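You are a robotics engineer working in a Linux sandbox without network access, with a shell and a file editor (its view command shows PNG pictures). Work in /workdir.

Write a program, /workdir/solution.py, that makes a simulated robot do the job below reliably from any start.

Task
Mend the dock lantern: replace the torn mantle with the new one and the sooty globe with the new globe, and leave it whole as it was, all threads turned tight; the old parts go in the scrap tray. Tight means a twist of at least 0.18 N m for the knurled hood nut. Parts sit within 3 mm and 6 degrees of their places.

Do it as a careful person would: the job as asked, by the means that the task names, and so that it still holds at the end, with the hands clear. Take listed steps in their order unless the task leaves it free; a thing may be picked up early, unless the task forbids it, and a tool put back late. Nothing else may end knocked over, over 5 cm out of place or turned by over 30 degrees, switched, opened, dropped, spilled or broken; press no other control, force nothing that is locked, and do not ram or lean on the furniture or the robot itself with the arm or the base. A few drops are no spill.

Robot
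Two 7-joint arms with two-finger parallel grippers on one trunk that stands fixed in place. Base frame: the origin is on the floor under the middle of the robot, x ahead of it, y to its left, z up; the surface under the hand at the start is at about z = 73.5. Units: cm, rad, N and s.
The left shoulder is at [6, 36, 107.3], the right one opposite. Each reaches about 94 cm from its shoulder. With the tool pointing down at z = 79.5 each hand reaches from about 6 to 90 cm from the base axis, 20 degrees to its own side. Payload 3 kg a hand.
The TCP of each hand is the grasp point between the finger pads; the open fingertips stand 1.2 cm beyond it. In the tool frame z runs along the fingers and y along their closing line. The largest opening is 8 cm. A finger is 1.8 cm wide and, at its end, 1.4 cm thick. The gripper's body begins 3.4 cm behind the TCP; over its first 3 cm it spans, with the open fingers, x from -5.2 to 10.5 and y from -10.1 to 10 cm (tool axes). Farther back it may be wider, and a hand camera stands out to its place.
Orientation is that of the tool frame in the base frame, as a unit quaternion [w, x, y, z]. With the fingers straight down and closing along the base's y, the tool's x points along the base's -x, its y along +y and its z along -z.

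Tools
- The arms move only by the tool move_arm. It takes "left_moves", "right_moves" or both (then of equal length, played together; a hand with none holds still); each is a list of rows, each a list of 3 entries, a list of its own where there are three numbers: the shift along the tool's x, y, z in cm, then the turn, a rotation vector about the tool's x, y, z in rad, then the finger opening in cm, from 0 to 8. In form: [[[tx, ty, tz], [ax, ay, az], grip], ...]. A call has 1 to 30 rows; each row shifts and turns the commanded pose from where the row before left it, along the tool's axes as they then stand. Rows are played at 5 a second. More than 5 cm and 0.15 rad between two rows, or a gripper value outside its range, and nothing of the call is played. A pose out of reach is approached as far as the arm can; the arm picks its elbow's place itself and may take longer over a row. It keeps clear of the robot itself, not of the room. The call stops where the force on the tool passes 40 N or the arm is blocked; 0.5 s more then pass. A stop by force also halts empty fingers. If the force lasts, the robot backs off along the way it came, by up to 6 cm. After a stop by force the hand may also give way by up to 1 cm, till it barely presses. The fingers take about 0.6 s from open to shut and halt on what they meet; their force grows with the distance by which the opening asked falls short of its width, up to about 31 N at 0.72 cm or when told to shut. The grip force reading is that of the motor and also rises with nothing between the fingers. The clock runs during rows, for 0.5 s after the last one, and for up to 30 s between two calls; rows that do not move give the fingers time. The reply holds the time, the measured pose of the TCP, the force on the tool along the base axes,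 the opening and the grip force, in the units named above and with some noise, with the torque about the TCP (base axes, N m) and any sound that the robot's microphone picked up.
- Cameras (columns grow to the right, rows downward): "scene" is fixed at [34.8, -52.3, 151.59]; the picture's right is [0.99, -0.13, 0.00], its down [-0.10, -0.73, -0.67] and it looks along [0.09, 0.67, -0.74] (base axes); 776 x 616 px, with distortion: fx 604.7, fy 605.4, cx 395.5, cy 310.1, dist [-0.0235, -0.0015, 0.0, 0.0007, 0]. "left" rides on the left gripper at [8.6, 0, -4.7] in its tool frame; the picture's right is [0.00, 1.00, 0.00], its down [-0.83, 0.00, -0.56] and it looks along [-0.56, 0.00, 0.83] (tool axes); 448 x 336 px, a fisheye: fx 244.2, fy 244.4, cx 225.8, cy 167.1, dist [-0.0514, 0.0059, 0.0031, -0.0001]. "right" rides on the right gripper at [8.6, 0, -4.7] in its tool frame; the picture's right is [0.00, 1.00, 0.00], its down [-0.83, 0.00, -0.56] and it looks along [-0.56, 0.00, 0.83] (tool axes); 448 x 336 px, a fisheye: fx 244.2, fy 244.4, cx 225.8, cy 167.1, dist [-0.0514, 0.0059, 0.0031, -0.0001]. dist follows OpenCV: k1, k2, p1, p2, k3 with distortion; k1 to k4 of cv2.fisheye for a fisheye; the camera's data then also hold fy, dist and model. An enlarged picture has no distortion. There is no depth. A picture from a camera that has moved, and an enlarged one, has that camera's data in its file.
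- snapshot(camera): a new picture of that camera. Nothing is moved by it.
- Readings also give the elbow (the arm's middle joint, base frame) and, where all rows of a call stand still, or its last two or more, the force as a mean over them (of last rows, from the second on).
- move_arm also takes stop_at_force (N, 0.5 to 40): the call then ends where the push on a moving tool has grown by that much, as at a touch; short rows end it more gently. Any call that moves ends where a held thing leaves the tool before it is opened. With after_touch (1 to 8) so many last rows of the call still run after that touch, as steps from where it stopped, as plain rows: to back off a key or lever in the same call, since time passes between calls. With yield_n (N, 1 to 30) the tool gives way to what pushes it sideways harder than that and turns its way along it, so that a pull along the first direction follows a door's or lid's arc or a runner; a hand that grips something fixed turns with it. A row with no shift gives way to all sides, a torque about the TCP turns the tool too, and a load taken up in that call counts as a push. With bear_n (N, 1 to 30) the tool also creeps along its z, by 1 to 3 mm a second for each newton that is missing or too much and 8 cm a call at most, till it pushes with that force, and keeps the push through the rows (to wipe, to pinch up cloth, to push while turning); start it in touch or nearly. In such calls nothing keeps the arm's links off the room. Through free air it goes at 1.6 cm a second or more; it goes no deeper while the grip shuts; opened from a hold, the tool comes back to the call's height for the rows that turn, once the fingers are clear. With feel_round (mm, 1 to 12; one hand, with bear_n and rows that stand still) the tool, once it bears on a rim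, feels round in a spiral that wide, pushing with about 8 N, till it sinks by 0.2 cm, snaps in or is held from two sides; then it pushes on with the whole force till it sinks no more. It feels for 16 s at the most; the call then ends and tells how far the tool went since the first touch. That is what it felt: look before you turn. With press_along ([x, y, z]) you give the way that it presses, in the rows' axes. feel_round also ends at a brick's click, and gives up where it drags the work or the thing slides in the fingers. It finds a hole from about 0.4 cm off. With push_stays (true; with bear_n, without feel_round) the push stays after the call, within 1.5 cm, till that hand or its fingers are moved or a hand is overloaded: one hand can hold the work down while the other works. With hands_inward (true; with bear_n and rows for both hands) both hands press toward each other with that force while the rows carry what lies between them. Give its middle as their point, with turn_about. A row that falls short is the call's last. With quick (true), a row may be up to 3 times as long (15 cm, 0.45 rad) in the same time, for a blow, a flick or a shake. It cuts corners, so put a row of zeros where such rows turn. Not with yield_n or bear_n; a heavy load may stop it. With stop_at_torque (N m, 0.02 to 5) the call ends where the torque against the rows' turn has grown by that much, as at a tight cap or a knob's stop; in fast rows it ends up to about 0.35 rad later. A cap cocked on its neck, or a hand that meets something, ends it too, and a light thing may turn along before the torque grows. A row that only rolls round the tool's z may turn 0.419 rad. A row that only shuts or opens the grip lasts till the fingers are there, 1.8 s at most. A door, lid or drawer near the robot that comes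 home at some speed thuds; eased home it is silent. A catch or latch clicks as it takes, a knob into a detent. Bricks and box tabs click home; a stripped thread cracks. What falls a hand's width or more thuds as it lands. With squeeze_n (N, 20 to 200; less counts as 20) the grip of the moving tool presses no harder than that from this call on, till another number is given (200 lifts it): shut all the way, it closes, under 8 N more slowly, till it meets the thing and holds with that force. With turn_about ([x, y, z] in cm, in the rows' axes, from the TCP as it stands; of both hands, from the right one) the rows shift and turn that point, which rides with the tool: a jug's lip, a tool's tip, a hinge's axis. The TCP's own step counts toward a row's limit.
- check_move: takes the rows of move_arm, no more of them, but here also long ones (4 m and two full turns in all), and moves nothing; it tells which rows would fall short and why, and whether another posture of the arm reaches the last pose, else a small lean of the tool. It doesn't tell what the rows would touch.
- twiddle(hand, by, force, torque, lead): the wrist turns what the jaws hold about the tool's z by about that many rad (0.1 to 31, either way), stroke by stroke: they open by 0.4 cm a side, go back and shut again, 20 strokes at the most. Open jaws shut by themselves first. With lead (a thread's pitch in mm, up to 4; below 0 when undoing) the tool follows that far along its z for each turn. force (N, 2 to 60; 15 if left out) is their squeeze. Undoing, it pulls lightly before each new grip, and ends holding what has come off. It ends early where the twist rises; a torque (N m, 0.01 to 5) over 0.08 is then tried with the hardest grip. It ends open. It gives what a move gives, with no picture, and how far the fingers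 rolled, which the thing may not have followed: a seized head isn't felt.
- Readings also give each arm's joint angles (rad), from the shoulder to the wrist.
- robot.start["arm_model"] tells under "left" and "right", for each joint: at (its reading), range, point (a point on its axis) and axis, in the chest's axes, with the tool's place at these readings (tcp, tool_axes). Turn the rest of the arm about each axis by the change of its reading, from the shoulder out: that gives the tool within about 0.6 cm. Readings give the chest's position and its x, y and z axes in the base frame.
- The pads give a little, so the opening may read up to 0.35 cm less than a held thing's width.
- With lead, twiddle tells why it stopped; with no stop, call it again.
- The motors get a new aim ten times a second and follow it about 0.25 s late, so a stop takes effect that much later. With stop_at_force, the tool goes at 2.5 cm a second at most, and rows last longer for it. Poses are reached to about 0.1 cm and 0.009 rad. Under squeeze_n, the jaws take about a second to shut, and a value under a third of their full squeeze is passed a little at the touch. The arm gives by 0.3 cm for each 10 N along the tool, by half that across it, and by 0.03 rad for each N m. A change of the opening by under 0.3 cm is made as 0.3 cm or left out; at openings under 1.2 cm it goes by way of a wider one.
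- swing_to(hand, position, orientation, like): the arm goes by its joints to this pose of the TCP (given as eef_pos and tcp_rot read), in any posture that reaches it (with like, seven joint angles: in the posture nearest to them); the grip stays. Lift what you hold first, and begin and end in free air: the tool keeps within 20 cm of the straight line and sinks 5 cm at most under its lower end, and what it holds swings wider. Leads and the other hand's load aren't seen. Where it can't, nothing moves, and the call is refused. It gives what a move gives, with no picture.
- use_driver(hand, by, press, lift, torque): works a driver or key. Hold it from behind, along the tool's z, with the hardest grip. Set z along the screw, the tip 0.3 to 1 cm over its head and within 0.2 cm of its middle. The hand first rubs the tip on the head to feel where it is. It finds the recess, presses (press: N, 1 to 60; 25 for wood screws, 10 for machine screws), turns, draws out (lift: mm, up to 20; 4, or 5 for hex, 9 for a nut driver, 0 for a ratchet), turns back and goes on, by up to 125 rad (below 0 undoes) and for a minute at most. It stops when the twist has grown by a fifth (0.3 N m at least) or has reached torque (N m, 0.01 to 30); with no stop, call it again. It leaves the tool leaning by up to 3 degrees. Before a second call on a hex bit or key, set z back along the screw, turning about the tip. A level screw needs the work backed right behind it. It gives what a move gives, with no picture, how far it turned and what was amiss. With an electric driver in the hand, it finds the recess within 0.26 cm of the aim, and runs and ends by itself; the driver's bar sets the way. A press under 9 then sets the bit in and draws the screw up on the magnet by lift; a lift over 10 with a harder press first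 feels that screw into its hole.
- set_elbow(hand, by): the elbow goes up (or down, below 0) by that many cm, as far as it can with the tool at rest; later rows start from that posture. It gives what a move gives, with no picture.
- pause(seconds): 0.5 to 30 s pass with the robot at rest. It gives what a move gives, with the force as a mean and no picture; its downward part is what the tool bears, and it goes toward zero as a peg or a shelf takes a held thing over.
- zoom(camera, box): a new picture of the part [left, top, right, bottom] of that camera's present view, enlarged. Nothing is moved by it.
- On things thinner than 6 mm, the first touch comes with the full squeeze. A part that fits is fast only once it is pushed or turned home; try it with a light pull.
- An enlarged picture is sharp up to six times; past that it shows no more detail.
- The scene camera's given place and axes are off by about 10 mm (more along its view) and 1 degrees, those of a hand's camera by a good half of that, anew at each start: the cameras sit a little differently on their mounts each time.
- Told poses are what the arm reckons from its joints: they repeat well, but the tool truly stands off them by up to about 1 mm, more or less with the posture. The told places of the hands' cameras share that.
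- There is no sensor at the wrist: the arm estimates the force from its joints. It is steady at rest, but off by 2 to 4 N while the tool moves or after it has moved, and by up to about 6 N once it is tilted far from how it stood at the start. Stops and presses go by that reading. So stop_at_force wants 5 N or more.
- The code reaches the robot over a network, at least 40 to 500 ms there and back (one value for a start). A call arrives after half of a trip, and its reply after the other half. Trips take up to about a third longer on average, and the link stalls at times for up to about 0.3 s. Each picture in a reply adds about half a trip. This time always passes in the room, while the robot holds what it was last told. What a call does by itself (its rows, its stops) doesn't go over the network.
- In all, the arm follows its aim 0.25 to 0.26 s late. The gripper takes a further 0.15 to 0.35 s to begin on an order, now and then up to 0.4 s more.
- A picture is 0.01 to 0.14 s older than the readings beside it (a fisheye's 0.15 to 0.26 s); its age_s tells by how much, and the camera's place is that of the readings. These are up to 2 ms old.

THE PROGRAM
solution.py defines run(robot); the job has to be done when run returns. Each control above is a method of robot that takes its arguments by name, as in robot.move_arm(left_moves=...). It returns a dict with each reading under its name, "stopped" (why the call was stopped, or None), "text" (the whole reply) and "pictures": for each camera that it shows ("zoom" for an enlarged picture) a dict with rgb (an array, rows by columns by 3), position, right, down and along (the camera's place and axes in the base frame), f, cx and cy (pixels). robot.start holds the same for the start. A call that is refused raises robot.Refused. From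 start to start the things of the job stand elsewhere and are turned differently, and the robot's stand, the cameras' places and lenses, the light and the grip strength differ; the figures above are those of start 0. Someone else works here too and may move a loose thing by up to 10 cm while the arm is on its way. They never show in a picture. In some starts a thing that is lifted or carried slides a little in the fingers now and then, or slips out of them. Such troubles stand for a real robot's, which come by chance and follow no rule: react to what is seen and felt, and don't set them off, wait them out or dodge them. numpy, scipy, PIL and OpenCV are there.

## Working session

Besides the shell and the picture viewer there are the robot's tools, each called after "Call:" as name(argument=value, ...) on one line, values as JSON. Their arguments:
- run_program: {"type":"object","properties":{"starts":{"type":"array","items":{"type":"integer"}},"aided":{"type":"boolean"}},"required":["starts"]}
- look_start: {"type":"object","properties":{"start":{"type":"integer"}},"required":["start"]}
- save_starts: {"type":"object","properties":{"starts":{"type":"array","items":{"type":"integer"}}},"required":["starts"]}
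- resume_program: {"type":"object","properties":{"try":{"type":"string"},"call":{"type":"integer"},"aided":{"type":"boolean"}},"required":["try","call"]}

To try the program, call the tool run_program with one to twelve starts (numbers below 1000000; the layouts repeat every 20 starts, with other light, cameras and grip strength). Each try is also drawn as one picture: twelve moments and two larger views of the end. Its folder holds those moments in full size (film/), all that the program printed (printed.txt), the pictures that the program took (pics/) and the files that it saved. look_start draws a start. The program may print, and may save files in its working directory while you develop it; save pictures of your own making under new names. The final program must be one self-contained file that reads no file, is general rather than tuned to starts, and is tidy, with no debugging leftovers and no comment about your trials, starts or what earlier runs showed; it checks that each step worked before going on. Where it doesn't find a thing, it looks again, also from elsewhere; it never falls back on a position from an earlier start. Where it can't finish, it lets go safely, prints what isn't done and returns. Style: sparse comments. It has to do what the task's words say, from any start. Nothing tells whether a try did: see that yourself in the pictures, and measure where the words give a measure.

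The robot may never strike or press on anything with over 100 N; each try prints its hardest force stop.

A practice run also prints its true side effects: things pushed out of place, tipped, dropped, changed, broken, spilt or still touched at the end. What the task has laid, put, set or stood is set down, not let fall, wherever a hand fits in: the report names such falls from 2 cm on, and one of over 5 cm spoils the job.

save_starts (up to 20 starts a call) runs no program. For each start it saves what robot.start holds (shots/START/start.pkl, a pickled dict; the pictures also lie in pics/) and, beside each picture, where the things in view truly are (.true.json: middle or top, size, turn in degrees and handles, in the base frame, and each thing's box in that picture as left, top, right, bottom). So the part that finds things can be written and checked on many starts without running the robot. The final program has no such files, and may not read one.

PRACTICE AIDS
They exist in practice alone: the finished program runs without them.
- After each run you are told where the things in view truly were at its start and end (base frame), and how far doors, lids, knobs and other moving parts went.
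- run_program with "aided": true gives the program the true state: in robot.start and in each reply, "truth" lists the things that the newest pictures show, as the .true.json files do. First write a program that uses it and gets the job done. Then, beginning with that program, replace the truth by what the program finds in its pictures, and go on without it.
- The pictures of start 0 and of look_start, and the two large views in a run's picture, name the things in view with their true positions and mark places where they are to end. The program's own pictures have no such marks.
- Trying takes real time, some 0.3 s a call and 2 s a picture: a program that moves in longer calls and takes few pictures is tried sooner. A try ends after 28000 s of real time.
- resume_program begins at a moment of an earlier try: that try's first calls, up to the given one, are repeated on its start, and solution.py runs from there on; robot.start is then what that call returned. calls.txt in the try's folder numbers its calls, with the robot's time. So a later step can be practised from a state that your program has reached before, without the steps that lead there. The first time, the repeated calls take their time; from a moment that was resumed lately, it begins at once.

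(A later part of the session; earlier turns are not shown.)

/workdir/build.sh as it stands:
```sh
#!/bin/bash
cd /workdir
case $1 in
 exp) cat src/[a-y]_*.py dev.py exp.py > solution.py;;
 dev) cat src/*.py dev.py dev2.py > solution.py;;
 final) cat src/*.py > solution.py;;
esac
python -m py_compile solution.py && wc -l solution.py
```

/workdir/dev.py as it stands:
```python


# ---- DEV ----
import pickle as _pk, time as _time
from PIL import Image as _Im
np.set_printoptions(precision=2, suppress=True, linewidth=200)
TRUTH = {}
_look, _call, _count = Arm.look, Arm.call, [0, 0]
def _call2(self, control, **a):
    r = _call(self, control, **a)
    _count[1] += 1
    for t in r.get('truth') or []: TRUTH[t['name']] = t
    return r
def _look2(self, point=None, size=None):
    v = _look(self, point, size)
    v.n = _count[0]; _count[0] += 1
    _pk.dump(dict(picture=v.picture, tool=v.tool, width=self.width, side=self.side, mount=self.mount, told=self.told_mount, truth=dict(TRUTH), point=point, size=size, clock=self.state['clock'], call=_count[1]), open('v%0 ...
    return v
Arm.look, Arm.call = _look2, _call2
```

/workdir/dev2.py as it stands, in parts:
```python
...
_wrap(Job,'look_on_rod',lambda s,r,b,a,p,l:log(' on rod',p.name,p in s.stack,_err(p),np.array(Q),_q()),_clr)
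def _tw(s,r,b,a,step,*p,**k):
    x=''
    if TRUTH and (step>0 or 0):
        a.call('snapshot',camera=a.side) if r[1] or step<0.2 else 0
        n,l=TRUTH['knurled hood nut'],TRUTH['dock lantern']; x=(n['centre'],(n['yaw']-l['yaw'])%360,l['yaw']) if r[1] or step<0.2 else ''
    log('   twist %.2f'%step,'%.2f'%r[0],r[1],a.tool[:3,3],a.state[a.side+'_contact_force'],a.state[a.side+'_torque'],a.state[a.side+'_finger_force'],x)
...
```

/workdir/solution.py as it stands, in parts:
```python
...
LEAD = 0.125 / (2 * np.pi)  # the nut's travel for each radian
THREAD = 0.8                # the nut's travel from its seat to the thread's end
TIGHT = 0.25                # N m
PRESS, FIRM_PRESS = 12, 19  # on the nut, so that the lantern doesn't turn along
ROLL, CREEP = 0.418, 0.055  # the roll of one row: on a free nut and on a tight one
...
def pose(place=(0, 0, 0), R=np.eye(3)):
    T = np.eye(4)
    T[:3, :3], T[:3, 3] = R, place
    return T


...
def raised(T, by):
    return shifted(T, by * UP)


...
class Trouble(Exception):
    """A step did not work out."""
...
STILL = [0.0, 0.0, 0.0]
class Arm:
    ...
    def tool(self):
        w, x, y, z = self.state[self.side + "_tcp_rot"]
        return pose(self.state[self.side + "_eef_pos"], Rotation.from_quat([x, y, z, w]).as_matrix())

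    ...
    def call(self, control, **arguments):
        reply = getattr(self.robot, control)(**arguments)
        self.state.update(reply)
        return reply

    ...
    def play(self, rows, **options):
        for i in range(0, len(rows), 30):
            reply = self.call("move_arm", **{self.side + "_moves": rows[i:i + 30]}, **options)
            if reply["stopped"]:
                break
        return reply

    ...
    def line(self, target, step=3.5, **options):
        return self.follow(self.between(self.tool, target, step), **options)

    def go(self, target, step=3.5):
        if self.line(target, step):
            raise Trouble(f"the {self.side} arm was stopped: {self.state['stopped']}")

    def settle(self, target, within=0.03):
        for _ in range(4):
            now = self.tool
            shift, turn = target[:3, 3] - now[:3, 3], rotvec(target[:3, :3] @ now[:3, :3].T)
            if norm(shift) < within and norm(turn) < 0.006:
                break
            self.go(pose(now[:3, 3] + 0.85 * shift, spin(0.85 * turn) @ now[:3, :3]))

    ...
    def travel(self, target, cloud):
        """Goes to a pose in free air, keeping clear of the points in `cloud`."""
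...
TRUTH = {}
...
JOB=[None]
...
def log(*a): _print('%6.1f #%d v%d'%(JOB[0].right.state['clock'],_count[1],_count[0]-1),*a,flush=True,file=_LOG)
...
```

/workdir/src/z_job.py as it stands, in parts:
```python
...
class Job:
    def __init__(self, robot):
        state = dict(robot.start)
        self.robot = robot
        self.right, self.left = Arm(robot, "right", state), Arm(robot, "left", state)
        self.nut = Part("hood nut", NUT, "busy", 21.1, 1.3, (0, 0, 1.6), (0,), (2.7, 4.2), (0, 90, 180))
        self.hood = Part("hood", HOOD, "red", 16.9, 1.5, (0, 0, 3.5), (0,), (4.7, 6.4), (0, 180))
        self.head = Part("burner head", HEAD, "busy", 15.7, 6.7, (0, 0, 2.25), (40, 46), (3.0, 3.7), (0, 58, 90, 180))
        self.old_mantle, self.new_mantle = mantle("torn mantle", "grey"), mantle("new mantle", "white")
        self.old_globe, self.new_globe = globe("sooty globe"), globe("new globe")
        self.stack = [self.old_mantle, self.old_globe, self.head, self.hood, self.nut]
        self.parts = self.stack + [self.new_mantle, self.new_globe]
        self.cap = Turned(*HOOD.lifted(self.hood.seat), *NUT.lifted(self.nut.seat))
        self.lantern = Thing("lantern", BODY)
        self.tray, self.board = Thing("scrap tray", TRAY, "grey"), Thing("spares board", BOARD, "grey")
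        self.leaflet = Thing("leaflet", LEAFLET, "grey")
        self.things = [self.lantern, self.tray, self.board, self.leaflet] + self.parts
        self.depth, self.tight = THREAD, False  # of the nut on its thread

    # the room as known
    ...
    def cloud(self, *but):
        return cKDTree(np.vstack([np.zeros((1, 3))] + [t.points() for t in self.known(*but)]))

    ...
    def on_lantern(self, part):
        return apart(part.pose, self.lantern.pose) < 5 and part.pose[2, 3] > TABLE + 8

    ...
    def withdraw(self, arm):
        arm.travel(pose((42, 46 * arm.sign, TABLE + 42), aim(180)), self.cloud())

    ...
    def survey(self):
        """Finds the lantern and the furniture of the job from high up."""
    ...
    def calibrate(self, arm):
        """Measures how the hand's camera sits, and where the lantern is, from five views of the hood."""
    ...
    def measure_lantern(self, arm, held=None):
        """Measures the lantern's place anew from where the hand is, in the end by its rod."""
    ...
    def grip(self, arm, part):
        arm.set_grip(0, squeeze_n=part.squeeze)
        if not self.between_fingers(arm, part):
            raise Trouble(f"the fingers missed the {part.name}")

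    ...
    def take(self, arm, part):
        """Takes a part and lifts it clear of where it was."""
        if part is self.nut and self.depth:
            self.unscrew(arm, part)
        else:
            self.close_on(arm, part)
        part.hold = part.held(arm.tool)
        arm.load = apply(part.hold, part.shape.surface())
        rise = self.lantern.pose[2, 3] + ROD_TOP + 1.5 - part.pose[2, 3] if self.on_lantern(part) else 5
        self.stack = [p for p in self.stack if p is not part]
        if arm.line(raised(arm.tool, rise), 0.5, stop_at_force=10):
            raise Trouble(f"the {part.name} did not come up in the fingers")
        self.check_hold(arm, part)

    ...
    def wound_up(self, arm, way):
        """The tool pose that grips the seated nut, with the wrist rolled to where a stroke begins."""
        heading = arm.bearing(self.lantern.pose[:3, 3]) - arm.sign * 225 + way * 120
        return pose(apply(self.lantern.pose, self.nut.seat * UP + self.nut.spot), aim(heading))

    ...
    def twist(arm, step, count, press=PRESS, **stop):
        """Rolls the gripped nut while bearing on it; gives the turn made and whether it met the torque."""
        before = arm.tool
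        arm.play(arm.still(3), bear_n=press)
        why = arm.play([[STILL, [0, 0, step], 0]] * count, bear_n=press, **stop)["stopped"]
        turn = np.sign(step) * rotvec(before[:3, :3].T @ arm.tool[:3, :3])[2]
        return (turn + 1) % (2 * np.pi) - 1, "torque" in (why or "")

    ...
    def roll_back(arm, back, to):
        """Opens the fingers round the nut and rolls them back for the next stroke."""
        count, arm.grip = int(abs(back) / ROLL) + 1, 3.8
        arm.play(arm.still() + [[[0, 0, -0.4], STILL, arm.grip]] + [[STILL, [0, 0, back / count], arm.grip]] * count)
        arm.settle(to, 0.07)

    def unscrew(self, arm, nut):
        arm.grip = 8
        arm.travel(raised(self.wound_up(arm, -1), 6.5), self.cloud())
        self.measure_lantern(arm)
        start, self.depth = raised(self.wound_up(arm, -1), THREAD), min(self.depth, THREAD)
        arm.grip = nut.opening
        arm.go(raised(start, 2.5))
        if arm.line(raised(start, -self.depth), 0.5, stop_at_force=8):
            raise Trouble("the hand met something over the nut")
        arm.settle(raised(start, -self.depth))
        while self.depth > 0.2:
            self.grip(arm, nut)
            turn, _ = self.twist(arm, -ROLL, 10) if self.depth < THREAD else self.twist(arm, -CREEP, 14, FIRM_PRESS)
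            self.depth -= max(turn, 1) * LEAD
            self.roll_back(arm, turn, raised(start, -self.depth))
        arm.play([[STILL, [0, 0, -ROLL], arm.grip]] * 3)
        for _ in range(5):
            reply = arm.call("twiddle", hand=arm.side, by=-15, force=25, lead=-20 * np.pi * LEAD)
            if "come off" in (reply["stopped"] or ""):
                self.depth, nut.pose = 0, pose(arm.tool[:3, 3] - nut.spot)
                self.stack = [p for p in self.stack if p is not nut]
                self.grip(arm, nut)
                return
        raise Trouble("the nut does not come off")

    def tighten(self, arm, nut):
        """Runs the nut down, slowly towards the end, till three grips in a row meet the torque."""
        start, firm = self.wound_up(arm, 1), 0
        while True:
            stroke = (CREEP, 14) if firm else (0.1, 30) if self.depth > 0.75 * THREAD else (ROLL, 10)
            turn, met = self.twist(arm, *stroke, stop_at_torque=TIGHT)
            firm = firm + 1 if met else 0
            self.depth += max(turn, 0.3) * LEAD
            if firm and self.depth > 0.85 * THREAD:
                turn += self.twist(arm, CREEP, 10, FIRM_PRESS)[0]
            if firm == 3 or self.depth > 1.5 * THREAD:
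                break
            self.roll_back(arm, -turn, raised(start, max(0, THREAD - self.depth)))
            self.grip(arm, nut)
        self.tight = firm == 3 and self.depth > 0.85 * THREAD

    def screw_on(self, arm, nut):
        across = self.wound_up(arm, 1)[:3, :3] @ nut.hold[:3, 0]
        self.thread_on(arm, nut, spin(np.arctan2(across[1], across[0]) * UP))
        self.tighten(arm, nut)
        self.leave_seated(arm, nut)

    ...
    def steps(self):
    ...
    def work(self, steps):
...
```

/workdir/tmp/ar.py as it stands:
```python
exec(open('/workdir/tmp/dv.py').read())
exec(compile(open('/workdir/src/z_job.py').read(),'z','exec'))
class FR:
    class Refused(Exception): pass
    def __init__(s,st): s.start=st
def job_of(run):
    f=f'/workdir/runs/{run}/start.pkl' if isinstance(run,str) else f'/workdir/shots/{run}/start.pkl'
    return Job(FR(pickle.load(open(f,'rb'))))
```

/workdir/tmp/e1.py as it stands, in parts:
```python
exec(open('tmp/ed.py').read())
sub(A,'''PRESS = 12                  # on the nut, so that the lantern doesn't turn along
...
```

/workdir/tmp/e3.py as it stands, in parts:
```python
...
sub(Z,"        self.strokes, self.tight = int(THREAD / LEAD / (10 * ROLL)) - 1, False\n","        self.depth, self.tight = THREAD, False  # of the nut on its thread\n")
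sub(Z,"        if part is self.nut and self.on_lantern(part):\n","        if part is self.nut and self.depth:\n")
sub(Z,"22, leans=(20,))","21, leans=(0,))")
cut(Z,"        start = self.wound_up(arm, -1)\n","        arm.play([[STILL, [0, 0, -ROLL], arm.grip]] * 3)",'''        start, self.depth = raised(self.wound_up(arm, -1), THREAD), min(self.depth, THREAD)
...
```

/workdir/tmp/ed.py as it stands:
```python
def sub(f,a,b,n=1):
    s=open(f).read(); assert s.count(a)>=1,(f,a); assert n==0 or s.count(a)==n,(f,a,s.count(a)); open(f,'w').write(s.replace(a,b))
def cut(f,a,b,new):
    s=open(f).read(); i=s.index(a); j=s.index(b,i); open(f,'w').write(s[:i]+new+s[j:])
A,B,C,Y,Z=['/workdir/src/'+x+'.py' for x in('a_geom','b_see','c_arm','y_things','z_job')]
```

```bash
cd /workdir; export OMP_NUM_THREADS=1 OPENBLAS_NUM_THREADS=1; timeout 560 python tmp/sim.py 0 2>&1 | cut -c1-160 | tr '\n' ';'; sed -i 's/def _tw(s,r,b,a,step,\*p,\*\*k):/def _tw(s,r,b,a,step,*p,**k):/' dev2.py; ./build.sh dev; awk 'length>120' src/*.py
```

```text
0/0 10s: OK;1/0 11s: OK;2/0 9s: OK;3/0 9s: OK;4/0 10s: OK;5/0 10s: OK;6/0 10s: OK;7/0 10s: OK;8/0 11s: SHORT 21.5 burner head q [-2.46 -0.48  2.86  2.44  1.12 -0.51  2.08] | SHORT 34.0 burner head q [-2.86 -0.39  2.86  0.76  2.86 -0.58 -0.45] | swing bur;9/0 9s: OK;10/0 10s: OK;11/0 8s: OK;12/0 11s: OK;13/0 8s: OK;14/0 8s: OK;15/0 10s: set new mantle at 4 | OK;16/0 8s: OK;17/0 9s: OK;18/0 10s: OK;19/0 8s: OK;1570 solution.py
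```

Call:
run_program(starts=[6164,11169,12170,137,128,124])

```text
start 6164: the program ran to its end; ended at 823 s after 466 calls; force stops 0; side effects: none; picture: runs/038_start6164/film.png
truly, at the start (base frame, cm): dock lantern middle [49.6, 4.2, 84.7], turned -83.0 degrees; new mantle middle [62.7, 26.4, 77.2], turned 35.0 degrees; new globe middle [52.6, 34.3, 78.4], turned 53.0 degrees; lantern hood middle [49.6, 4.2, 92.5], turned -83.0 degrees; knurled hood nut middle [49.6, 4.2, 95.7], turned -83.0 degrees; sooty globe middle [49.6, 4.2, 87.2], turned -83.0 degrees; dock scrap top [60.3, -22.0, 73.9], turned -63.0 degrees; lantern spares board middle [58.0, 34.7, 74.9], turned -98.0 degrees; scrap tray middle [60.3, -22.0, 75.0], turned -63.0 degrees
truly, at the end (base frame, cm): dock lantern middle [49.8, 4.3, 84.7], turned -84.0 degrees; new mantle middle [49.8, 4.3, 86.0], turned 14.0 degrees; new globe middle [49.9, 4.3, 87.2], turned 4.0 degrees; lantern hood middle [49.8, 4.2, 92.5], turned 91.0 degrees; knurled hood nut middle [49.8, 4.3, 95.7], turned -135.0 degrees; torn mantle middle [58.2, -17.9, 76.7], turned 85.0 degrees; sooty globe middle [62.2, -25.8, 77.9], turned -133.0 degrees; dock scrap top [60.3, -22.0, 73.9], turned -63.0 degrees
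823 The lantern is mended.

start 11169: the program ran to its end; ended at 965 s after 495 calls; force stops 0; side effects: none; picture: runs/038_start11169/film.png
truly, at the start (base frame, cm): dock lantern middle [42.7, 1.1, 84.7], turned -92.0 degrees; new mantle middle [49.6, 17.0, 77.2], turned 72.0 degrees; new globe middle [46.9, 36.3, 78.4], turned -100.0 degrees; lantern hood middle [42.7, 1.1, 92.5], turned -92.0 degrees; knurled hood nut middle [42.7, 1.1, 95.7], turned -92.0 degrees; sooty globe middle [42.7, 1.1, 87.2], turned -92.0 degrees; dock scrap top [39.3, -29.2, 73.9], turned -107.0 degrees; lantern leaflet middle [79.3, 5.9, 86.8], turned -92.0 degrees; lantern spares board middle [48.0, 26.6, 74.9], turned -76.0 degrees
truly, at the end (base frame, cm): dock lantern middle [42.7, 1.2, 84.7], turned 37.0 degrees; new mantle middle [42.7, 1.3, 86.0], turned 59.0 degrees; new globe middle [42.7, 1.2, 87.2], turned -113.0 degrees; lantern hood middle [42.7, 1.3, 92.5], turned 53.0 degrees; knurled hood nut middle [42.7, 1.3, 95.7], turned 103.0 degrees; torn mantle middle [40.3, -24.9, 76.7], turned 120.0 degrees; sooty globe middle [37.8, -33.2, 77.9], turned 61.0 degrees; dock scrap top [39.3, -29.2, 73.9], turned -107.0 degrees; scrap tray middle [39.3, -29.2, 75.0], turned -107.0 degrees
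354 Trying again, as the hood nut did not come up in the fingers.
378 Trying again, as the hood nut did not come up in the fingers.
404 Trying again, as the hood nut did not come up in the fingers.
965 The lantern is mended.

start 12170: the program ran to its end; ended at 903 s after 458 calls; force stops 0; side effects: none; picture: runs/038_start12170/film.png
truly, at the start (base frame, cm): dock lantern middle [39.5, -2.4, 84.7], turned -113.0 degrees; new mantle middle [52.0, 14.2, 77.2], turned 81.0 degrees; new globe middle [51.5, 22.6, 78.4], turned -171.0 degrees; lantern hood middle [39.5, -2.5, 92.5], turned -113.0 degrees; knurled hood nut middle [39.5, -2.5, 95.7], turned -113.0 degrees; sooty globe middle [39.5, -2.5, 87.2], turned -113.0 degrees; dock scrap top [53.9, -39.2, 73.9], turned -97.0 degrees; lantern spares board middle [54.7, 17.4, 74.9], turned -86.0 degrees; scrap tray middle [53.9, -39.2, 75.0], turned -97.0 degrees; lantern leaflet middle [81.6, -4.9, 86.8], turned -87.0 degrees
truly, at the end (base frame, cm): dock lantern middle [39.6, -2.3, 84.7], turned -106.0 degrees; new mantle middle [39.6, -2.4, 86.0], turned 62.0 degrees; new globe middle [39.5, -2.3, 87.2], turned -140.0 degrees; lantern hood middle [39.6, -2.3, 92.5], turned -89.0 degrees; knurled hood nut middle [39.6, -2.3, 95.7], turned -19.0 degrees; torn mantle middle [54.3, -35.3, 76.7], turned -107.0 degrees; sooty globe middle [53.2, -43.5, 77.9], turned -86.0 degrees; dock scrap top [53.9, -39.2, 73.9], turned -97.0 degrees; scrap tray middle [53.9, -39.2, 75.0], turned -97.0 degrees
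903 The lantern is mended.

start 137: the program ran to its end; ended at 1082 s after 567 calls; force stops 0; side effects: none; picture: runs/038_start137/film.png
truly, at the start (base frame, cm): dock lantern middle [44.6, 3.7, 84.7], turned -81.0 degrees; new mantle middle [58.6, 20.0, 77.2], turned 101.0 degrees; new globe middle [58.3, 32.8, 78.2], turned 54.0 degrees; lantern hood middle [44.6, 3.7, 92.5], turned -81.0 degrees; knurled hood nut middle [44.6, 3.7, 95.7], turned -81.0 degrees; sooty globe middle [44.6, 3.7, 87.2], turned -81.0 degrees; dock scrap top [53.3, -27.3, 73.9], turned -57.0 degrees; lantern spares board middle [61.1, 22.0, 74.9], turned -88.0 degrees; scrap tray middle [53.3, -27.3, 75.0], turned -57.0 degrees
truly, at the end (base frame, cm): dock lantern middle [44.8, 4.0, 84.7], turned -82.0 degrees; new mantle middle [44.8, 3.9, 86.0], turned 81.0 degrees; new globe middle [44.7, 3.9, 87.2], turned 33.0 degrees; lantern hood middle [44.8, 3.9, 92.5], turned -45.0 degrees; knurled hood nut middle [44.8, 4.0, 95.7], turned -15.0 degrees; torn mantle middle [50.6, -23.7, 76.7], turned 51.0 degrees; sooty globe middle [55.3, -30.8, 77.9], turned -141.0 degrees; dock scrap top [53.3, -27.3, 73.9], turned -57.0 degrees
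652 Trying again, as the hood nut did not come up in the fingers.
782 Trying again, as the hood nut does not sit in its place.
1082 The lantern is mended.

start 128: the program ran to its end; ended at 816 s after 485 calls; force stops 0; side effects: none; picture: runs/038_start128/film.png
truly, at the start (base frame, cm): dock lantern middle [56.8, 5.1, 84.7], turned -97.0 degrees; new mantle middle [57.7, 27.1, 77.2], turned -72.0 degrees; new globe middle [66.3, 43.4, 78.4], turned 7.0 degrees; lantern hood middle [56.8, 5.0, 92.5], turned -97.0 degrees; knurled hood nut middle [56.8, 5.0, 95.7], turned -97.0 degrees; sooty globe middle [56.8, 5.0, 87.2], turned -97.0 degrees; dock scrap top [64.9, -22.1, 73.9], turned -120.0 degrees; lantern spares board middle [63.2, 33.9, 74.9], turned -108.0 degrees; scrap tray middle [64.9, -22.1, 75.0], turned -120.0 degrees
truly, at the end (base frame, cm): dock lantern middle [56.9, 5.3, 84.7], turned -97.0 degrees; new mantle middle [56.9, 5.3, 86.0], turned -72.0 degrees; new globe middle [56.9, 5.3, 87.2], turned -13.0 degrees; lantern hood middle [56.9, 5.3, 92.5], turned -47.0 degrees; knurled hood nut middle [56.9, 5.3, 95.7], turned -47.0 degrees; torn mantle middle [66.9, -18.7, 76.7], turned -168.0 degrees; sooty globe middle [62.4, -25.7, 77.9], turned -177.0 degrees; dock scrap top [64.9, -22.1, 73.9], turned -120.0 degrees
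816 The lantern is mended.

start 124: the program ran to its end; ended at 813 s after 473 calls; force stops 0; side effects: none; picture: runs/038_start124/film.png
truly, at the start (base frame, cm): dock lantern middle [49.6, 4.2, 84.7], turned -83.0 degrees; new mantle middle [62.6, 26.5, 77.2], turned 35.0 degrees; new globe middle [52.6, 34.4, 78.4], turned 53.0 degrees; lantern hood middle [49.6, 4.2, 92.5], turned -83.0 degrees; knurled hood nut middle [49.6, 4.2, 95.7], turned -83.0 degrees; sooty globe middle [49.6, 4.2, 87.2], turned -83.0 degrees; dock scrap top [60.3, -22.0, 73.9], turned -63.0 degrees; lantern spares board middle [58.0, 34.8, 74.9], turned -98.0 degrees; scrap tray middle [60.3, -22.0, 75.0], turned -63.0 degrees
truly, at the end (base frame, cm): dock lantern middle [49.7, 4.3, 84.7], turned -83.0 degrees; new mantle middle [49.7, 4.3, 86.0], turned 25.0 degrees; new globe middle [49.8, 4.2, 87.2], turned 1.0 degrees; lantern hood middle [49.8, 4.3, 92.5], turned -47.0 degrees; knurled hood nut middle [49.7, 4.3, 95.7], turned 40.0 degrees; torn mantle middle [57.9, -18.1, 76.7], turned 87.0 degrees; sooty globe middle [62.2, -25.8, 77.9], turned -134.0 degrees; dock scrap top [60.3, -22.0, 73.9], turned -63.0 degrees
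544 Trying again, as the burner head slipped out.
813 The lantern is mended.
```

```bash
cd /workdir && sed -n 11,48p runs/038_start11169/log.txt | cut -c1-210; echo ======; grep -n "MOVE hood nut screw_on" -A62 runs/038_start137/log.txt | cut -c1-200 | cut -d- -f2-
```

```text
  65.8 #36 v17 MOVE hood nut park
  69.7 #38 v18   lantern moved [-0.01  0.01 -0.  ] [0.82 0.82] q0.82
  83.8 #47 v18    twist -0.06 0.77 False [42.72  1.12 96.13] [-3.6, -4.6, 19.1] [-0.11, 0.26, -0.05] 43.9 
  93.5 #53 v18    twist -0.42 4.18 False [42.68  1.12 96.18] [-5.3, -4.6, 13.9] [0.01, -0.02, 0.04] 43.8 
 104.5 #59 v18    twist -0.42 4.18 False [42.66  1.1  96.27] [-3.7, -2.3, 11.6] [-0.11, 0.32, 0.03] 44.1 
 115.7 #65 v18    twist -0.42 4.18 False [42.68  1.14 96.35] [-4.2, -4.9, 11.7] [-0.04, 0.16, -0.08] 43.9 
 128.5 #73 v18    twist -0.42 4.17 False [42.7   1.14 96.44] [-4.4, -3.6, 13.2] [-0.11, 0.17, 0.0] 43.9 
 141.3 #81 v18    twist -0.42 4.18 False [42.63  1.1  96.5 ] [-4.0, -1.3, 11.1] [-0.19, -0.05, 0.06] 44.1 
 153.5 #88 v18    twist -0.42 4.18 False [42.69  1.15 96.64] [-0.8, -2.3, 12.3] [-0.06, 0.29, -0.06] 44.0 
 164.6 #94 v18    twist -0.42 4.17 False [42.7   1.13 96.7 ] [-4.7, -4.0, 12.7] [0.07, -0.04, 0.02] 43.9 
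 240.8 #99 v18     twiddle  [42.65  1.12 97.04] -14.992 None
 321.2 #100 v18     twiddle  [42.11  1.   97.29] -11.345 None
 351.6 #101 v18     twiddle  [42.86  1.4  97.86] -5.253 it has come off its thread and is still held
 353.9 #103 v18     touch [42.83  1.4  98.96] [-0.7, 0.5, -0.9] ): the held thing left the tool; the comma
 353.9 #103 v18 !! Trying again, as the hood nut did not come up in the fingers.
 356.4 #105 v18  let go hood nut [42.84  1.41 98.36] tilt 0.0 hd 49 lean 1 [ 0.31  0.03  0.48  2.26 -0.02  0.84 -3.19]
 362.6 #108 v19  on rod hood nut False [42.68  1.08 96.32] tilt 0.8 [0.77 0.77 0.77] q0.77
 364.2 #110 v20   inspect hood nut [42.7   1.03 96.4 ] tilt 0.0 q0.76
 368.0 #113 v21   inspect hood nut [42.7   1.05 96.41] tilt 0.0 q0.81
 376.9 #121 v21  closed hood nut 2.66 44.5 hd -10 lean 0 [ 0.29  0.07  0.51  2.28 -0.04  0.8  -2.15]
 378.0 #122 v21     touch [42.74  1.02 96.96] [1.7, 3.5, 1.5] ): the force on the tool changed by as muc
 378.0 #122 v21 !! Trying again, as the hood nut did not come up in the fingers.
 380.3 #124 v21     touch [42.75  1.02 96.96] [2.2, 3.5, 2.4] ): the force on the tool changed by as muc
 381.4 #125 v21  let go hood nut [42.67  1.03 96.43] tilt 0.1 hd -10 lean 0 [ 0.29  0.06  0.51  2.28 -0.04  0.8  -2.15]
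 388.4 #128 v22  on rod hood nut False [42.67  1.06 96.35] tilt 0.4 [0.69 0.69 0.69] q0.69
 390.1 #130 v23   inspect hood nut [42.63  1.08 96.39] tilt 0.0 q0.74
 393.9 #133 v24   inspect hood nut [42.63  1.08 96.41] tilt 0.0 q0.79
 402.5 #140 v24  closed hood nut 2.7 43.9 hd -60 lean 0 [ 0.26  0.07  0.54  2.29 -0.04  0.8  -1.27]
 403.6 #141 v24     touch [42.68  1.1  96.9 ] [-0.7, -0.6, 1.6] ): the force on the tool changed by as muc
 403.6 #141 v24 !! Trying again, as the hood nut did not come up in the fingers.
 412.9 #145 v25   hold hood nut w 2.7 d [-0.04  0.07  0.03] [-0.05  0.88  0.  ] q0.76  1.0
 416.8 #147 v25     touch [ 58.73 -17.33  75.  ] [-1.7, 1.6, 1.0] d): the force on the tool changed by as mu
 417.8 #148 v25  let go hood nut [ 58.65 -17.34  74.55] tilt 0.2 hd -100 lean 1 [ 0.13  0.63  0.18  2.14 -0.24  0.37 -0.9 ]
 420.6 #151 v26   inspect hood nut [ 58.68 -17.32  74.55] tilt 0.0 q0.75
 420.6 #151 v26 MOVE hood park
 425.4 #154 v27   lantern moved [-0.03  0.01  0.  ] [0.75 0.75 0.64] q0.75
 434.8 #160 v27  closed hood 4.68 43.9 hd -50 lean 0 [ 0.22  0.13  0.57  2.31 -0.11  0.73 -1.4 ]
 438.6 #162 v28   hold hood w 4.72 d [-0.03  0.06  0.01] [-0.14  0.35  0.  ] q0.78  0.4
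======
103: 627.0 #337 v65 MOVE hood nut screw_on
 632.1 #340 v66   inspect hood nut [ 63.44 -13.25  74.57] tilt 0.0 q0.86
 636.6 #343 v67   inspect hood nut [ 63.43 -13.25  74.59] tilt 0.0 q0.70
 650.7 #353 v67  closed hood nut 2.71 31.8 hd 180 lean 0 [ 0.33  0.73  0.05  1.91 -0.07  0.5   0.42]
 652.1 #354 v67     touch [ 63.35 -13.22  77.09] [0.4, -2.3, -0.7] ): the held thing left the tool; the comma
 652.1 #354 v67 !! Trying again, as the hood nut did not come up in the fingers.
 654.8 #356 v67  let go hood nut [ 63.44 -13.25  76.6 ] tilt 0.0 hd 180 lean 0 [ 0.33  0.68  0.05  1.93 -0.06  0.53  0.42]
 668.2 #358 v67  find hood nut [ 63.44 -13.25  76.6 ]
 675.3 #362 v69   inspect hood nut [ 63.45 -13.16  74.57] tilt 0.0 q0.88
 680.2 #364 v70   inspect hood nut [ 63.43 -13.2   74.6 ] tilt 0.0 q0.73
 685.2 #367 v71   inspect hood nut [ 63.41 -13.22  74.64] tilt 0.0 q0.78
 693.7 #372 v71  closed hood nut 2.67 32.2 hd -130 lean 0 [ 0.23  0.73  0.15  1.91 -0.2   0.51 -0.36]
 696.8 #374 v72   hold hood nut w 2.67 d [-0.06  0.04  0.04] [ 0.01  0.62 -0.  ] q0.72  0.6
 704.0 #377 v73   hold hood nut w 2.67 d [-0.01 -0.    0.  ] [ 0.03  0.13 -0.  ] q0.72  0.5
 704.0 #378 v74   lantern moved [ 0.08 -0.02 -0.  ] [0.73 0.73 0.74] q0.74
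 719.2 #389 v74     touch [44.75  3.74 97.01] [0.0, -0.6, 1.0] ): the force on the tool changed by as muc
 724.1 #391 v74    twist 0.42 4.18 False [44.64  3.71 96.88] [-1.9, -5.1, 11.6] [0.2, -0.28, 0.29] 31.8 
 734.7 #397 v74    twist 0.42 1.41 True [44.72  3.66 96.92] [-2.1, -1.8, -0.4] [0.08, -0.29, 0.24] 31.5 
 747.7 #405 v74    twist 0.06 0.77 False [44.69  3.73 96.91] [-4.1, -2.9, 11.3] [0.14, -0.13, 0.42] 32.2 
 757.9 #412 v74    twist 0.42 0.95 True [44.73  3.69 96.78] [-1.4, -1.9, 2.4] [0.23, -0.36, 0.17] 32.1 
 765.8 #417 v74    twist 0.06 0.27 True [44.77  3.73 96.92] [-0.4, -0.4, -0.9] [0.19, -0.09, 0.38] 31.9 
 777.2 #425 v74    twist 0.06 0.45 True [44.76  3.71 96.86] [-1.8, -2.8, -1.0] [0.19, -0.42, 0.37] 32.6 
 778.5 #426 v74  let go hood nut [44.84  3.68 96.39] tilt 1.3 hd 5 lean 0 [ 0.22  0.17  0.59  2.17 -0.14  0.83 -2.33]
 781.9 #429 v75   lantern moved [-0.12  0.03  0.  ] [ 0.5   0.5  -0.08] q0.50
 781.9 #430 v76  on rod hood nut False [44.76  3.71 96.39] tilt 0.8 [0.76 0.76 0.18] q0.76
 781.9 #430 v76 !! Trying again, as the hood nut does not sit in its place.
 791.9 #433 v77   lantern moved [ 0.01 -0.    0.  ] [0.58 0.58 0.07] q0.58
 853.1 #441 v77     twiddle  [44.64  3.75 97.73] -13.439 it has come off its thread and is still held
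 855.5 #444 v78   hold hood nut w 2.71 d [-0.01  0.03 -0.15] [-0.01  0.98  0.  ] q0.75  1.0
 861.1 #448 v79   hold hood nut w 2.71 d [-0.07  0.    0.06] [-0.02 -0.26 -0.  ] q0.75  0.5
 861.1 #449 v80   lantern moved [ 0.11 -0.01  0.  ] [0.75 0.75 0.74] q0.75
 874.0 #458 v80     touch [44.73  3.74 97.12] [-0.8, 2.1, 0.1] ): the force on the tool changed by as muc
 881.9 #460 v80    twist 0.42 4.18 False [44.7   3.73 96.94] [-1.2, -1.5, 9.7] [0.19, -0.09, -0.03] 31.2 
 892.3 #465 v80    twist 0.42 1.56 True [44.72  3.72 96.81] [-1.1, 0.6, 1.5] [0.02, -0.15, 0.29] 32.1 
 905.1 #473 v80    twist 0.06 0.77 False [44.83  3.72 96.88] [-2.1, -6.0, 13.0] [-0.04, 0.08, 0.27] 31.8 
 918.4 #479 v80    twist 0.42 4.18 False [44.71  3.78 96.74] [-3.4, -4.5, 9.7] [-0.05, -0.27, 0.1] 31.8 
 931.5 #485 v80    twist 0.42 4.18 False [44.74  3.77 96.65] [-4.7, -2.9, 12.0] [-0.15, 0.0, 0.25] 31.8 
 943.8 #491 v80    twist 0.42 4.18 False [44.75  3.75 96.56] [-3.9, -4.0, 12.9] [-0.04, -0.26, -0.04] 31.8 
 956.1 #497 v80    twist 0.42 4.18 False [44.75  3.74 96.51] [-4.0, -4.8, 12.2] [-0.09, -0.22, 0.15] 31.6 
 968.0 #503 v80    twist 0.42 4.17 False [44.79  3.74 96.51] [-3.9, -3.6, 12.1] [-0.21, -0.04, 0.12] 32.0 
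 982.2 #511 v80    twist 0.42 4.18 False [44.75  3.77 96.35] [-3.9, -5.4, 9.1] [0.0, -0.03, 0.13] 32.0 
 998.4 #516 v80    twist 0.10 3.00 False [44.8   3.8  96.28] [-0.4, -2.7, 12.9] [-0.37, -0.43, 0.14] 32.1 
1007.7 #522 v80    twist 0.10 0.32 True [44.71  3.77 96.25] [0.4, 0.5, 0.3] [-0.15, -0.08, 0.11] 31.7 
1011.7 #524 v80    twist 0.06 0.55 False [44.79  3.8  95.9 ] [-7.1, -5.6, 17.5] [-0.07, -0.21, 0.26] 32.1 
1024.1 #532 v80    twist 0.06 0.77 False [44.79  3.8  96.31] [-2.5, -3.8, 13.5] [-0.21, 0.11, 0.17] 32.2 
1037.9 #540 v80    twist 0.10 1.73 True [44.76  3.8  96.19] [-0.8, -1.0, 1.0] [0.11, -0.09, -0.14] 32.3 
1042.0 #542 v80    twist 0.06 0.52 False [44.78  3.98 95.81] [-4.4, -5.5, 18.6] [-0.07, -0.01, 1.16] 31.6 
1051.9 #549 v80    twist 0.06 0.04 True [44.72  3.96 96.2 ] [-0.2, 0.2, -1.5] [-0.08, -0.11, 0.19] 32.2 
1055.9 #551 v80    twist 0.06 0.52 False [44.83  4.   95.83] [-2.6, -5.9, 20.1] [-0.09, 0.15, 0.91] 31.9 
1066.0 #559 v80    twist 0.06 0.02 True [44.72  3.93 96.26] [-0.9, -1.9, -0.5] [0.3, -0.22, 0.21] 31.5 
1070.0 #561 v80    twist 0.06 0.53 False [44.89  3.98 95.83] [1.5, -2.8, 17.1] [-0.22, -0.02, 0.61] 32.2 
1071.7 #562 v80  let go hood nut [44.97  3.95 95.26] tilt 1.4 hd -1 lean 1 [ 0.2   0.2   0.61  2.17 -0.17  0.81 -2.21]
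1075.2 #565 v81   lantern moved [0.01 0.19 0.  ] [0.56 0.56 0.39] q0.56
1075.2 #566 v82  on rod hood nut True [44.75  3.92 95.75] tilt 0.0 [0.75 0.16 0.16] q0.75
1081.8 #567 v82 !! The lantern is mended.
```

```bash
cd /workdir && for d in runs/02[5-9]_* runs/03[0-8]_*; do [ -f $d/log.txt ] && awk -v d=$d '/twiddle/{match($0,/\] -?[0-9.]+/); s=s" "substr($0,RSTART+2,RLENGTH-2)} /twist -0/{g=$NF} END{if(s)printf "%s(g%.0f):%s; ",substr(d,6,3) substr(d,15),g,s}' $d/log.txt; done; echo; echo; echo false slow stops:; for d in runs/029* runs/03[2458]*; do awk -v d=$d '/twist 0\./{s+=$6; if($5!="0.42"&&s<36.5){n++; if($7=="True")f++}} END{printf "%d/%d ",f,n}' $d/log.txt; done; echo; ls runs/038_start11169/film
```

```text
02610(g29): -9.599; 0262(g34): -10.297; 0264(g31): -7.156; 0268(g43): -6.981; 029131(g44): -11.345; 029133(g39): -6.458; 029134(g32): -9.599; 029136(g38): -9.599; 029137(g32): -10.821; 029138(g40): -6.981; 030136(g38): -11.065 -2.793; 032122(g34): -13.439; 032123(g40): -6.981; 032124(g37): -7.156; 032128(g38): -6.981; 032130(g32): -12.741; 032139(g31): -10.647; 033124(g37): -7.156; 033128(g38): -10.123; 034140(g40): -6.981; 034141(g41): -6.632; 034145(g45): -7.156; 034146(g39): -6.458; 034147(g42): -6.632; 034149(g31): -6.458; 034152(g41): -6.981; 034155(g42): -7.156; 03510168(g40): -6.981; 03511169(g44): -6.458; 03512170(g42): -9.599; 03513171(g32): -7.156; 0352160(g42): -6.981; 0353161(g30): -6.632; 0354162(g36): -10.297; 0355163(g40): -6.981; 0356164(g42): -7.156; 0357165(g34): -7.156; 0358166(g35): -6.458; 0359167(g41): -6.632; 03811169(g44): -14.992 -11.345 -5.253; 03812170(g43): -14.207 -6.807; 038124(g37): -10.297; 038128(g38): -10.123; 038137(g32): -9.774 -13.439; 0386164(g42): -13.439; 

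false slow stops:
0/0 0/5 1/3 0/1 1/3 0/2 1/5 0/1 0/1 0/1 0/1 0/3 0/0 0/0 0/2 0/0 0/0 0/0 0/2 0/0 0/3 0/0 0/0 0/0 0/0 0/1 0/1 0/2 0/1 0/0 0/0 0/0 0/1 0/1 0/3 1/5 2/4 1/3 
00_0s.png
01_32s.png
02_61s.png
03_86s.png
04_111s.png
05_145s.png
06_321s.png
07_413s.png
08_514s.png
09_637s.png
10_788s.png
11_965s.png
```

```bash
cd /workdir && python - <<'EOF'
exec(open('tmp/ed.py').read())
cut(Z,"    def unscrew(self, arm, nut):\n","    def screw_on(self, arm, nut):\n",'''    def unscrew(self, arm, nut):
        """Runs the nut up its thread, slowly at first, and off the thread's end under a light pull."""
        arm.grip = 8
        arm.travel(raised(self.wound_up(arm, -1), 6.5), self.cloud())
        self.measure_lantern(arm)
        top, arm.grip = raised(self.wound_up(arm, -1), THREAD), nut.opening
        depth = np.clip(top[2, 3] - nut.spot[2] - nut.pose[2, 3], 0, THREAD)
        arm.go(raised(top, 2.5))
        if arm.line(raised(top, -depth), 0.5, stop_at_force=8):
            raise Trouble("the hand met something over the nut")
        for stroke in [(-CREEP, 14, FIRM_PRESS)] + [(-ROLL, 10)] * 15:
            arm.settle(raised(top, -depth), 0.07)
            self.grip(arm, nut)
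            turn, _ = self.twist(arm, *stroke)
            depth = max(0, depth - turn * LEAD)
            self.roll_back(arm, turn, raised(top, -depth))
            if depth < 0.05:
                arm.play([[STILL, [0, 0, -ROLL], arm.grip]] * 3)
                reply = arm.call("twiddle", hand=arm.side, by=-5, force=25, lead=-20 * np.pi * LEAD)
                if "come off" in (reply["stopped"] or ""):
                    nut.pose = pose(arm.tool[:3, 3] - nut.spot)
                    self.stack = [p for p in self.stack if p is not nut]
                    self.grip(arm, nut)
                    return
        raise Trouble("the nut does not come off")

    def tighten(self, arm, nut):
        """Runs the nut down its whole thread, slowly at last, till three grips in a row meet the torque."""
        top, depth, firm = raised(self.wound_up(arm, 1), THREAD), 0, 0
        while True:
            stroke = (CREEP, 14) if firm else (0.1, 30) if depth > 0.75 * THREAD else (ROLL, 10)
            turn, met = self.twist(arm, *stroke, stop_at_torque=TIGHT)
            firm = firm + 1 if met else 0
            if met and depth + turn * LEAD > 0.85 * THREAD:
                turn += self.twist(arm, CREEP, 10, FIRM_PRESS)[0]
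            depth += max(turn, 0.3) * LEAD
            self.tight = firm >= 3 and depth > 0.98 * THREAD
            if self.tight or firm == 8 or depth > 1.5 * THREAD:
                return
            self.roll_back(arm, -turn, raised(top, -min(depth, THREAD)))
            self.grip(arm, nut)

''')
sub(Z,"        if part is self.nut and self.depth:\n","        if part is self.nut and self.on_lantern(part):\n")
sub(Z,"        self.depth, self.tight = THREAD, False  # of the nut on its thread\n","        self.tight = False\n")
EOF
grep -n "depth" src/z_job.py | grep self.depth; cat > tmp/x6.py <<'EOF'

def _yaw(s,a,tag):
    a.call('zoom',camera='right',box=[100,60,350,300])
    n,l=TRUTH.get('knurled hood nut'),TRUTH.get('dock lantern')
    log('      YAW %-6s'%tag,'lantern',np.array(l['centre'][:2]),l['yaw'],l.get('tilt'),'nut',(n['yaw']-l['yaw'])%360,n['centre'][2])
_t0=Job.twist
def _t1(s,a,step,*p,**k):
    r=_t0(s,a,step,*p,**k); _yaw(s,a,'t'); return r
Job.twist=_t1
_c0=Arm.call
def _c1(a,c,**k):
    r=_c0(a,c,**k)
    if c=='twiddle': _yaw(JOB[0],a,'twiddle%d'%-round(r['fingers rolled']*10))
    return r
Arm.call=_c1
def run(robot):
    s=Job(robot); JOB[0]=s
    s.survey(); s.withdraw(s.left); s.calibrate(s.right)
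    st=s.steps()
    for k in range(2):
        log('ROUND'); _yaw(s,s.right,'before')
        s.work([st[1],st[-2]])
    _yaw(s,s.right,'end')
EOF
./build.sh dev && cat tmp/x6.py >> solution.py
```

```text
1571 solution.py
```

Call:
run_program(starts=[11169,12170,137], aided=true)

```text
start 11169: the program ran to its end; ended at 758 s after 514 calls; force stops 0; side effects: none; picture: runs/039_start11169/film.png
truly, at the start (base frame, cm): dock lantern middle [42.7, 1.1, 84.7], turned -92.0 degrees; new mantle middle [49.6, 17.0, 77.2], turned 72.0 degrees; new globe middle [46.9, 36.3, 78.4], turned -100.0 degrees; lantern hood middle [42.7, 1.1, 92.5], turned -92.0 degrees; knurled hood nut middle [42.7, 1.1, 95.7], turned -92.0 degrees; sooty globe middle [42.7, 1.1, 87.2], turned -92.0 degrees; dock scrap top [39.3, -29.2, 73.9], turned -107.0 degrees; lantern leaflet middle [79.3, 5.9, 86.8], turned -92.0 degrees; lantern spares board middle [48.0, 26.6, 74.9], turned -76.0 degrees
truly, at the end (base frame, cm): dock lantern middle [42.9, 1.3, 84.7], turned -92.0 degrees; new mantle middle [49.6, 17.0, 77.2], turned 72.0 degrees; new globe middle [46.9, 36.3, 78.4], turned -100.0 degrees; lantern hood middle [43.0, 1.3, 92.5], turned -128.0 degrees; knurled hood nut middle [42.9, 1.3, 95.7], turned 25.0 degrees; sooty globe middle [42.8, 1.2, 87.2], turned -92.0 degrees; dock scrap top [39.3, -29.2, 73.9], turned -107.0 degrees; lantern spares board middle [48.0, 26.6, 74.9], turned -76.0 degrees; lantern leaflet middle [79.3, 5.9, 86.8], turned -92.0 degrees; scrap tray middle [39.3, -29.2, 75.0], turned -107.0 degrees
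367 The lantern is mended.
546 Trying again, as the hood nut did not come up in the fingers.
757 The lantern is mended.

start 12170: the program ran to its end; ended at 794 s after 493 calls; force stops 0; side effects: none; picture: runs/039_start12170/film.png
truly, at the start (base frame, cm): dock lantern middle [39.5, -2.4, 84.7], turned -113.0 degrees; new mantle middle [52.0, 14.2, 77.2], turned 81.0 degrees; new globe middle [51.5, 22.6, 78.4], turned -171.0 degrees; lantern hood middle [39.5, -2.5, 92.5], turned -113.0 degrees; knurled hood nut middle [39.5, -2.5, 95.7], turned -113.0 degrees; sooty globe middle [39.5, -2.5, 87.2], turned -113.0 degrees; dock scrap top [53.9, -39.2, 73.9], turned -97.0 degrees; lantern spares board middle [54.7, 17.4, 74.9], turned -86.0 degrees; scrap tray middle [53.9, -39.2, 75.0], turned -97.0 degrees; lantern leaflet middle [81.6, -4.9, 86.8], turned -87.0 degrees
truly, at the end (base frame, cm): dock lantern middle [39.8, -2.3, 84.7], turned -109.0 degrees; new mantle middle [52.0, 14.2, 77.2], turned 81.0 degrees; new globe middle [51.5, 22.6, 78.4], turned -171.0 degrees; lantern hood middle [39.8, -2.4, 92.5], turned -166.0 degrees; knurled hood nut middle [39.8, -2.4, 95.7], turned 177.0 degrees; sooty globe middle [39.8, -2.3, 87.2], turned -109.0 degrees; dock scrap top [53.9, -39.2, 73.9], turned -97.0 degrees; lantern spares board middle [54.7, 17.4, 74.9], turned -86.0 degrees
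413 The lantern is mended.
792 The lantern is mended.

start 137: the program ran to its end; ended at 1019 s after 618 calls; force stops 0; side effects: none; picture: runs/039_start137/film.png
truly, at the start (base frame, cm): dock lantern middle [44.6, 3.7, 84.7], turned -81.0 degrees; new mantle middle [58.6, 20.0, 77.2], turned 101.0 degrees; new globe middle [58.3, 32.8, 78.2], turned 54.0 degrees; lantern hood middle [44.6, 3.7, 92.5], turned -81.0 degrees; knurled hood nut middle [44.6, 3.7, 95.7], turned -81.0 degrees; sooty globe middle [44.6, 3.7, 87.2], turned -81.0 degrees; dock scrap top [53.3, -27.3, 73.9], turned -57.0 degrees; lantern spares board middle [61.1, 22.0, 74.9], turned -88.0 degrees; scrap tray middle [53.3, -27.3, 75.0], turned -57.0 degrees
truly, at the end (base frame, cm): dock lantern middle [45.0, 4.0, 84.7], turned -75.0 degrees; new mantle middle [58.6, 20.0, 77.2], turned 101.0 degrees; new globe middle [58.1, 33.1, 78.2], turned 55.0 degrees; lantern hood middle [45.0, 3.9, 92.5], turned 40.0 degrees; knurled hood nut middle [82.6, -14.7, 74.9], turned 19.0 degrees; sooty globe middle [44.9, 3.9, 87.2], turned -75.0 degrees; dock scrap top [53.3, -27.3, 73.9], turned -57.0 degrees
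568 The lantern is mended.
774 Trying again, as the hood nut did not come up in the fingers.
900 Trying again, as the hood nut did not come up in the fingers.
936 Trying again, as the hood nut is not where it was.
964 Trying again, as the hood nut is not where it was.
988 Trying again, as the hood nut is not where it was.
1006 Trying again, as there is no room to take the hood nut.
1008 Trying again, as there is no room to take the hood nut.
1009 Trying again, as there is no room to take the hood nut.
1010 Trying again, as there is no room to take the hood nut.
1012 Trying again, as there is no room to take the hood nut.
1013 Trying again, as there is no room to take the hood nut.
1015 Trying again, as there is no room to take the hood nut.
1016 Stopped, as the hood nut could not be moved. Not done: screwing the nut on.
```

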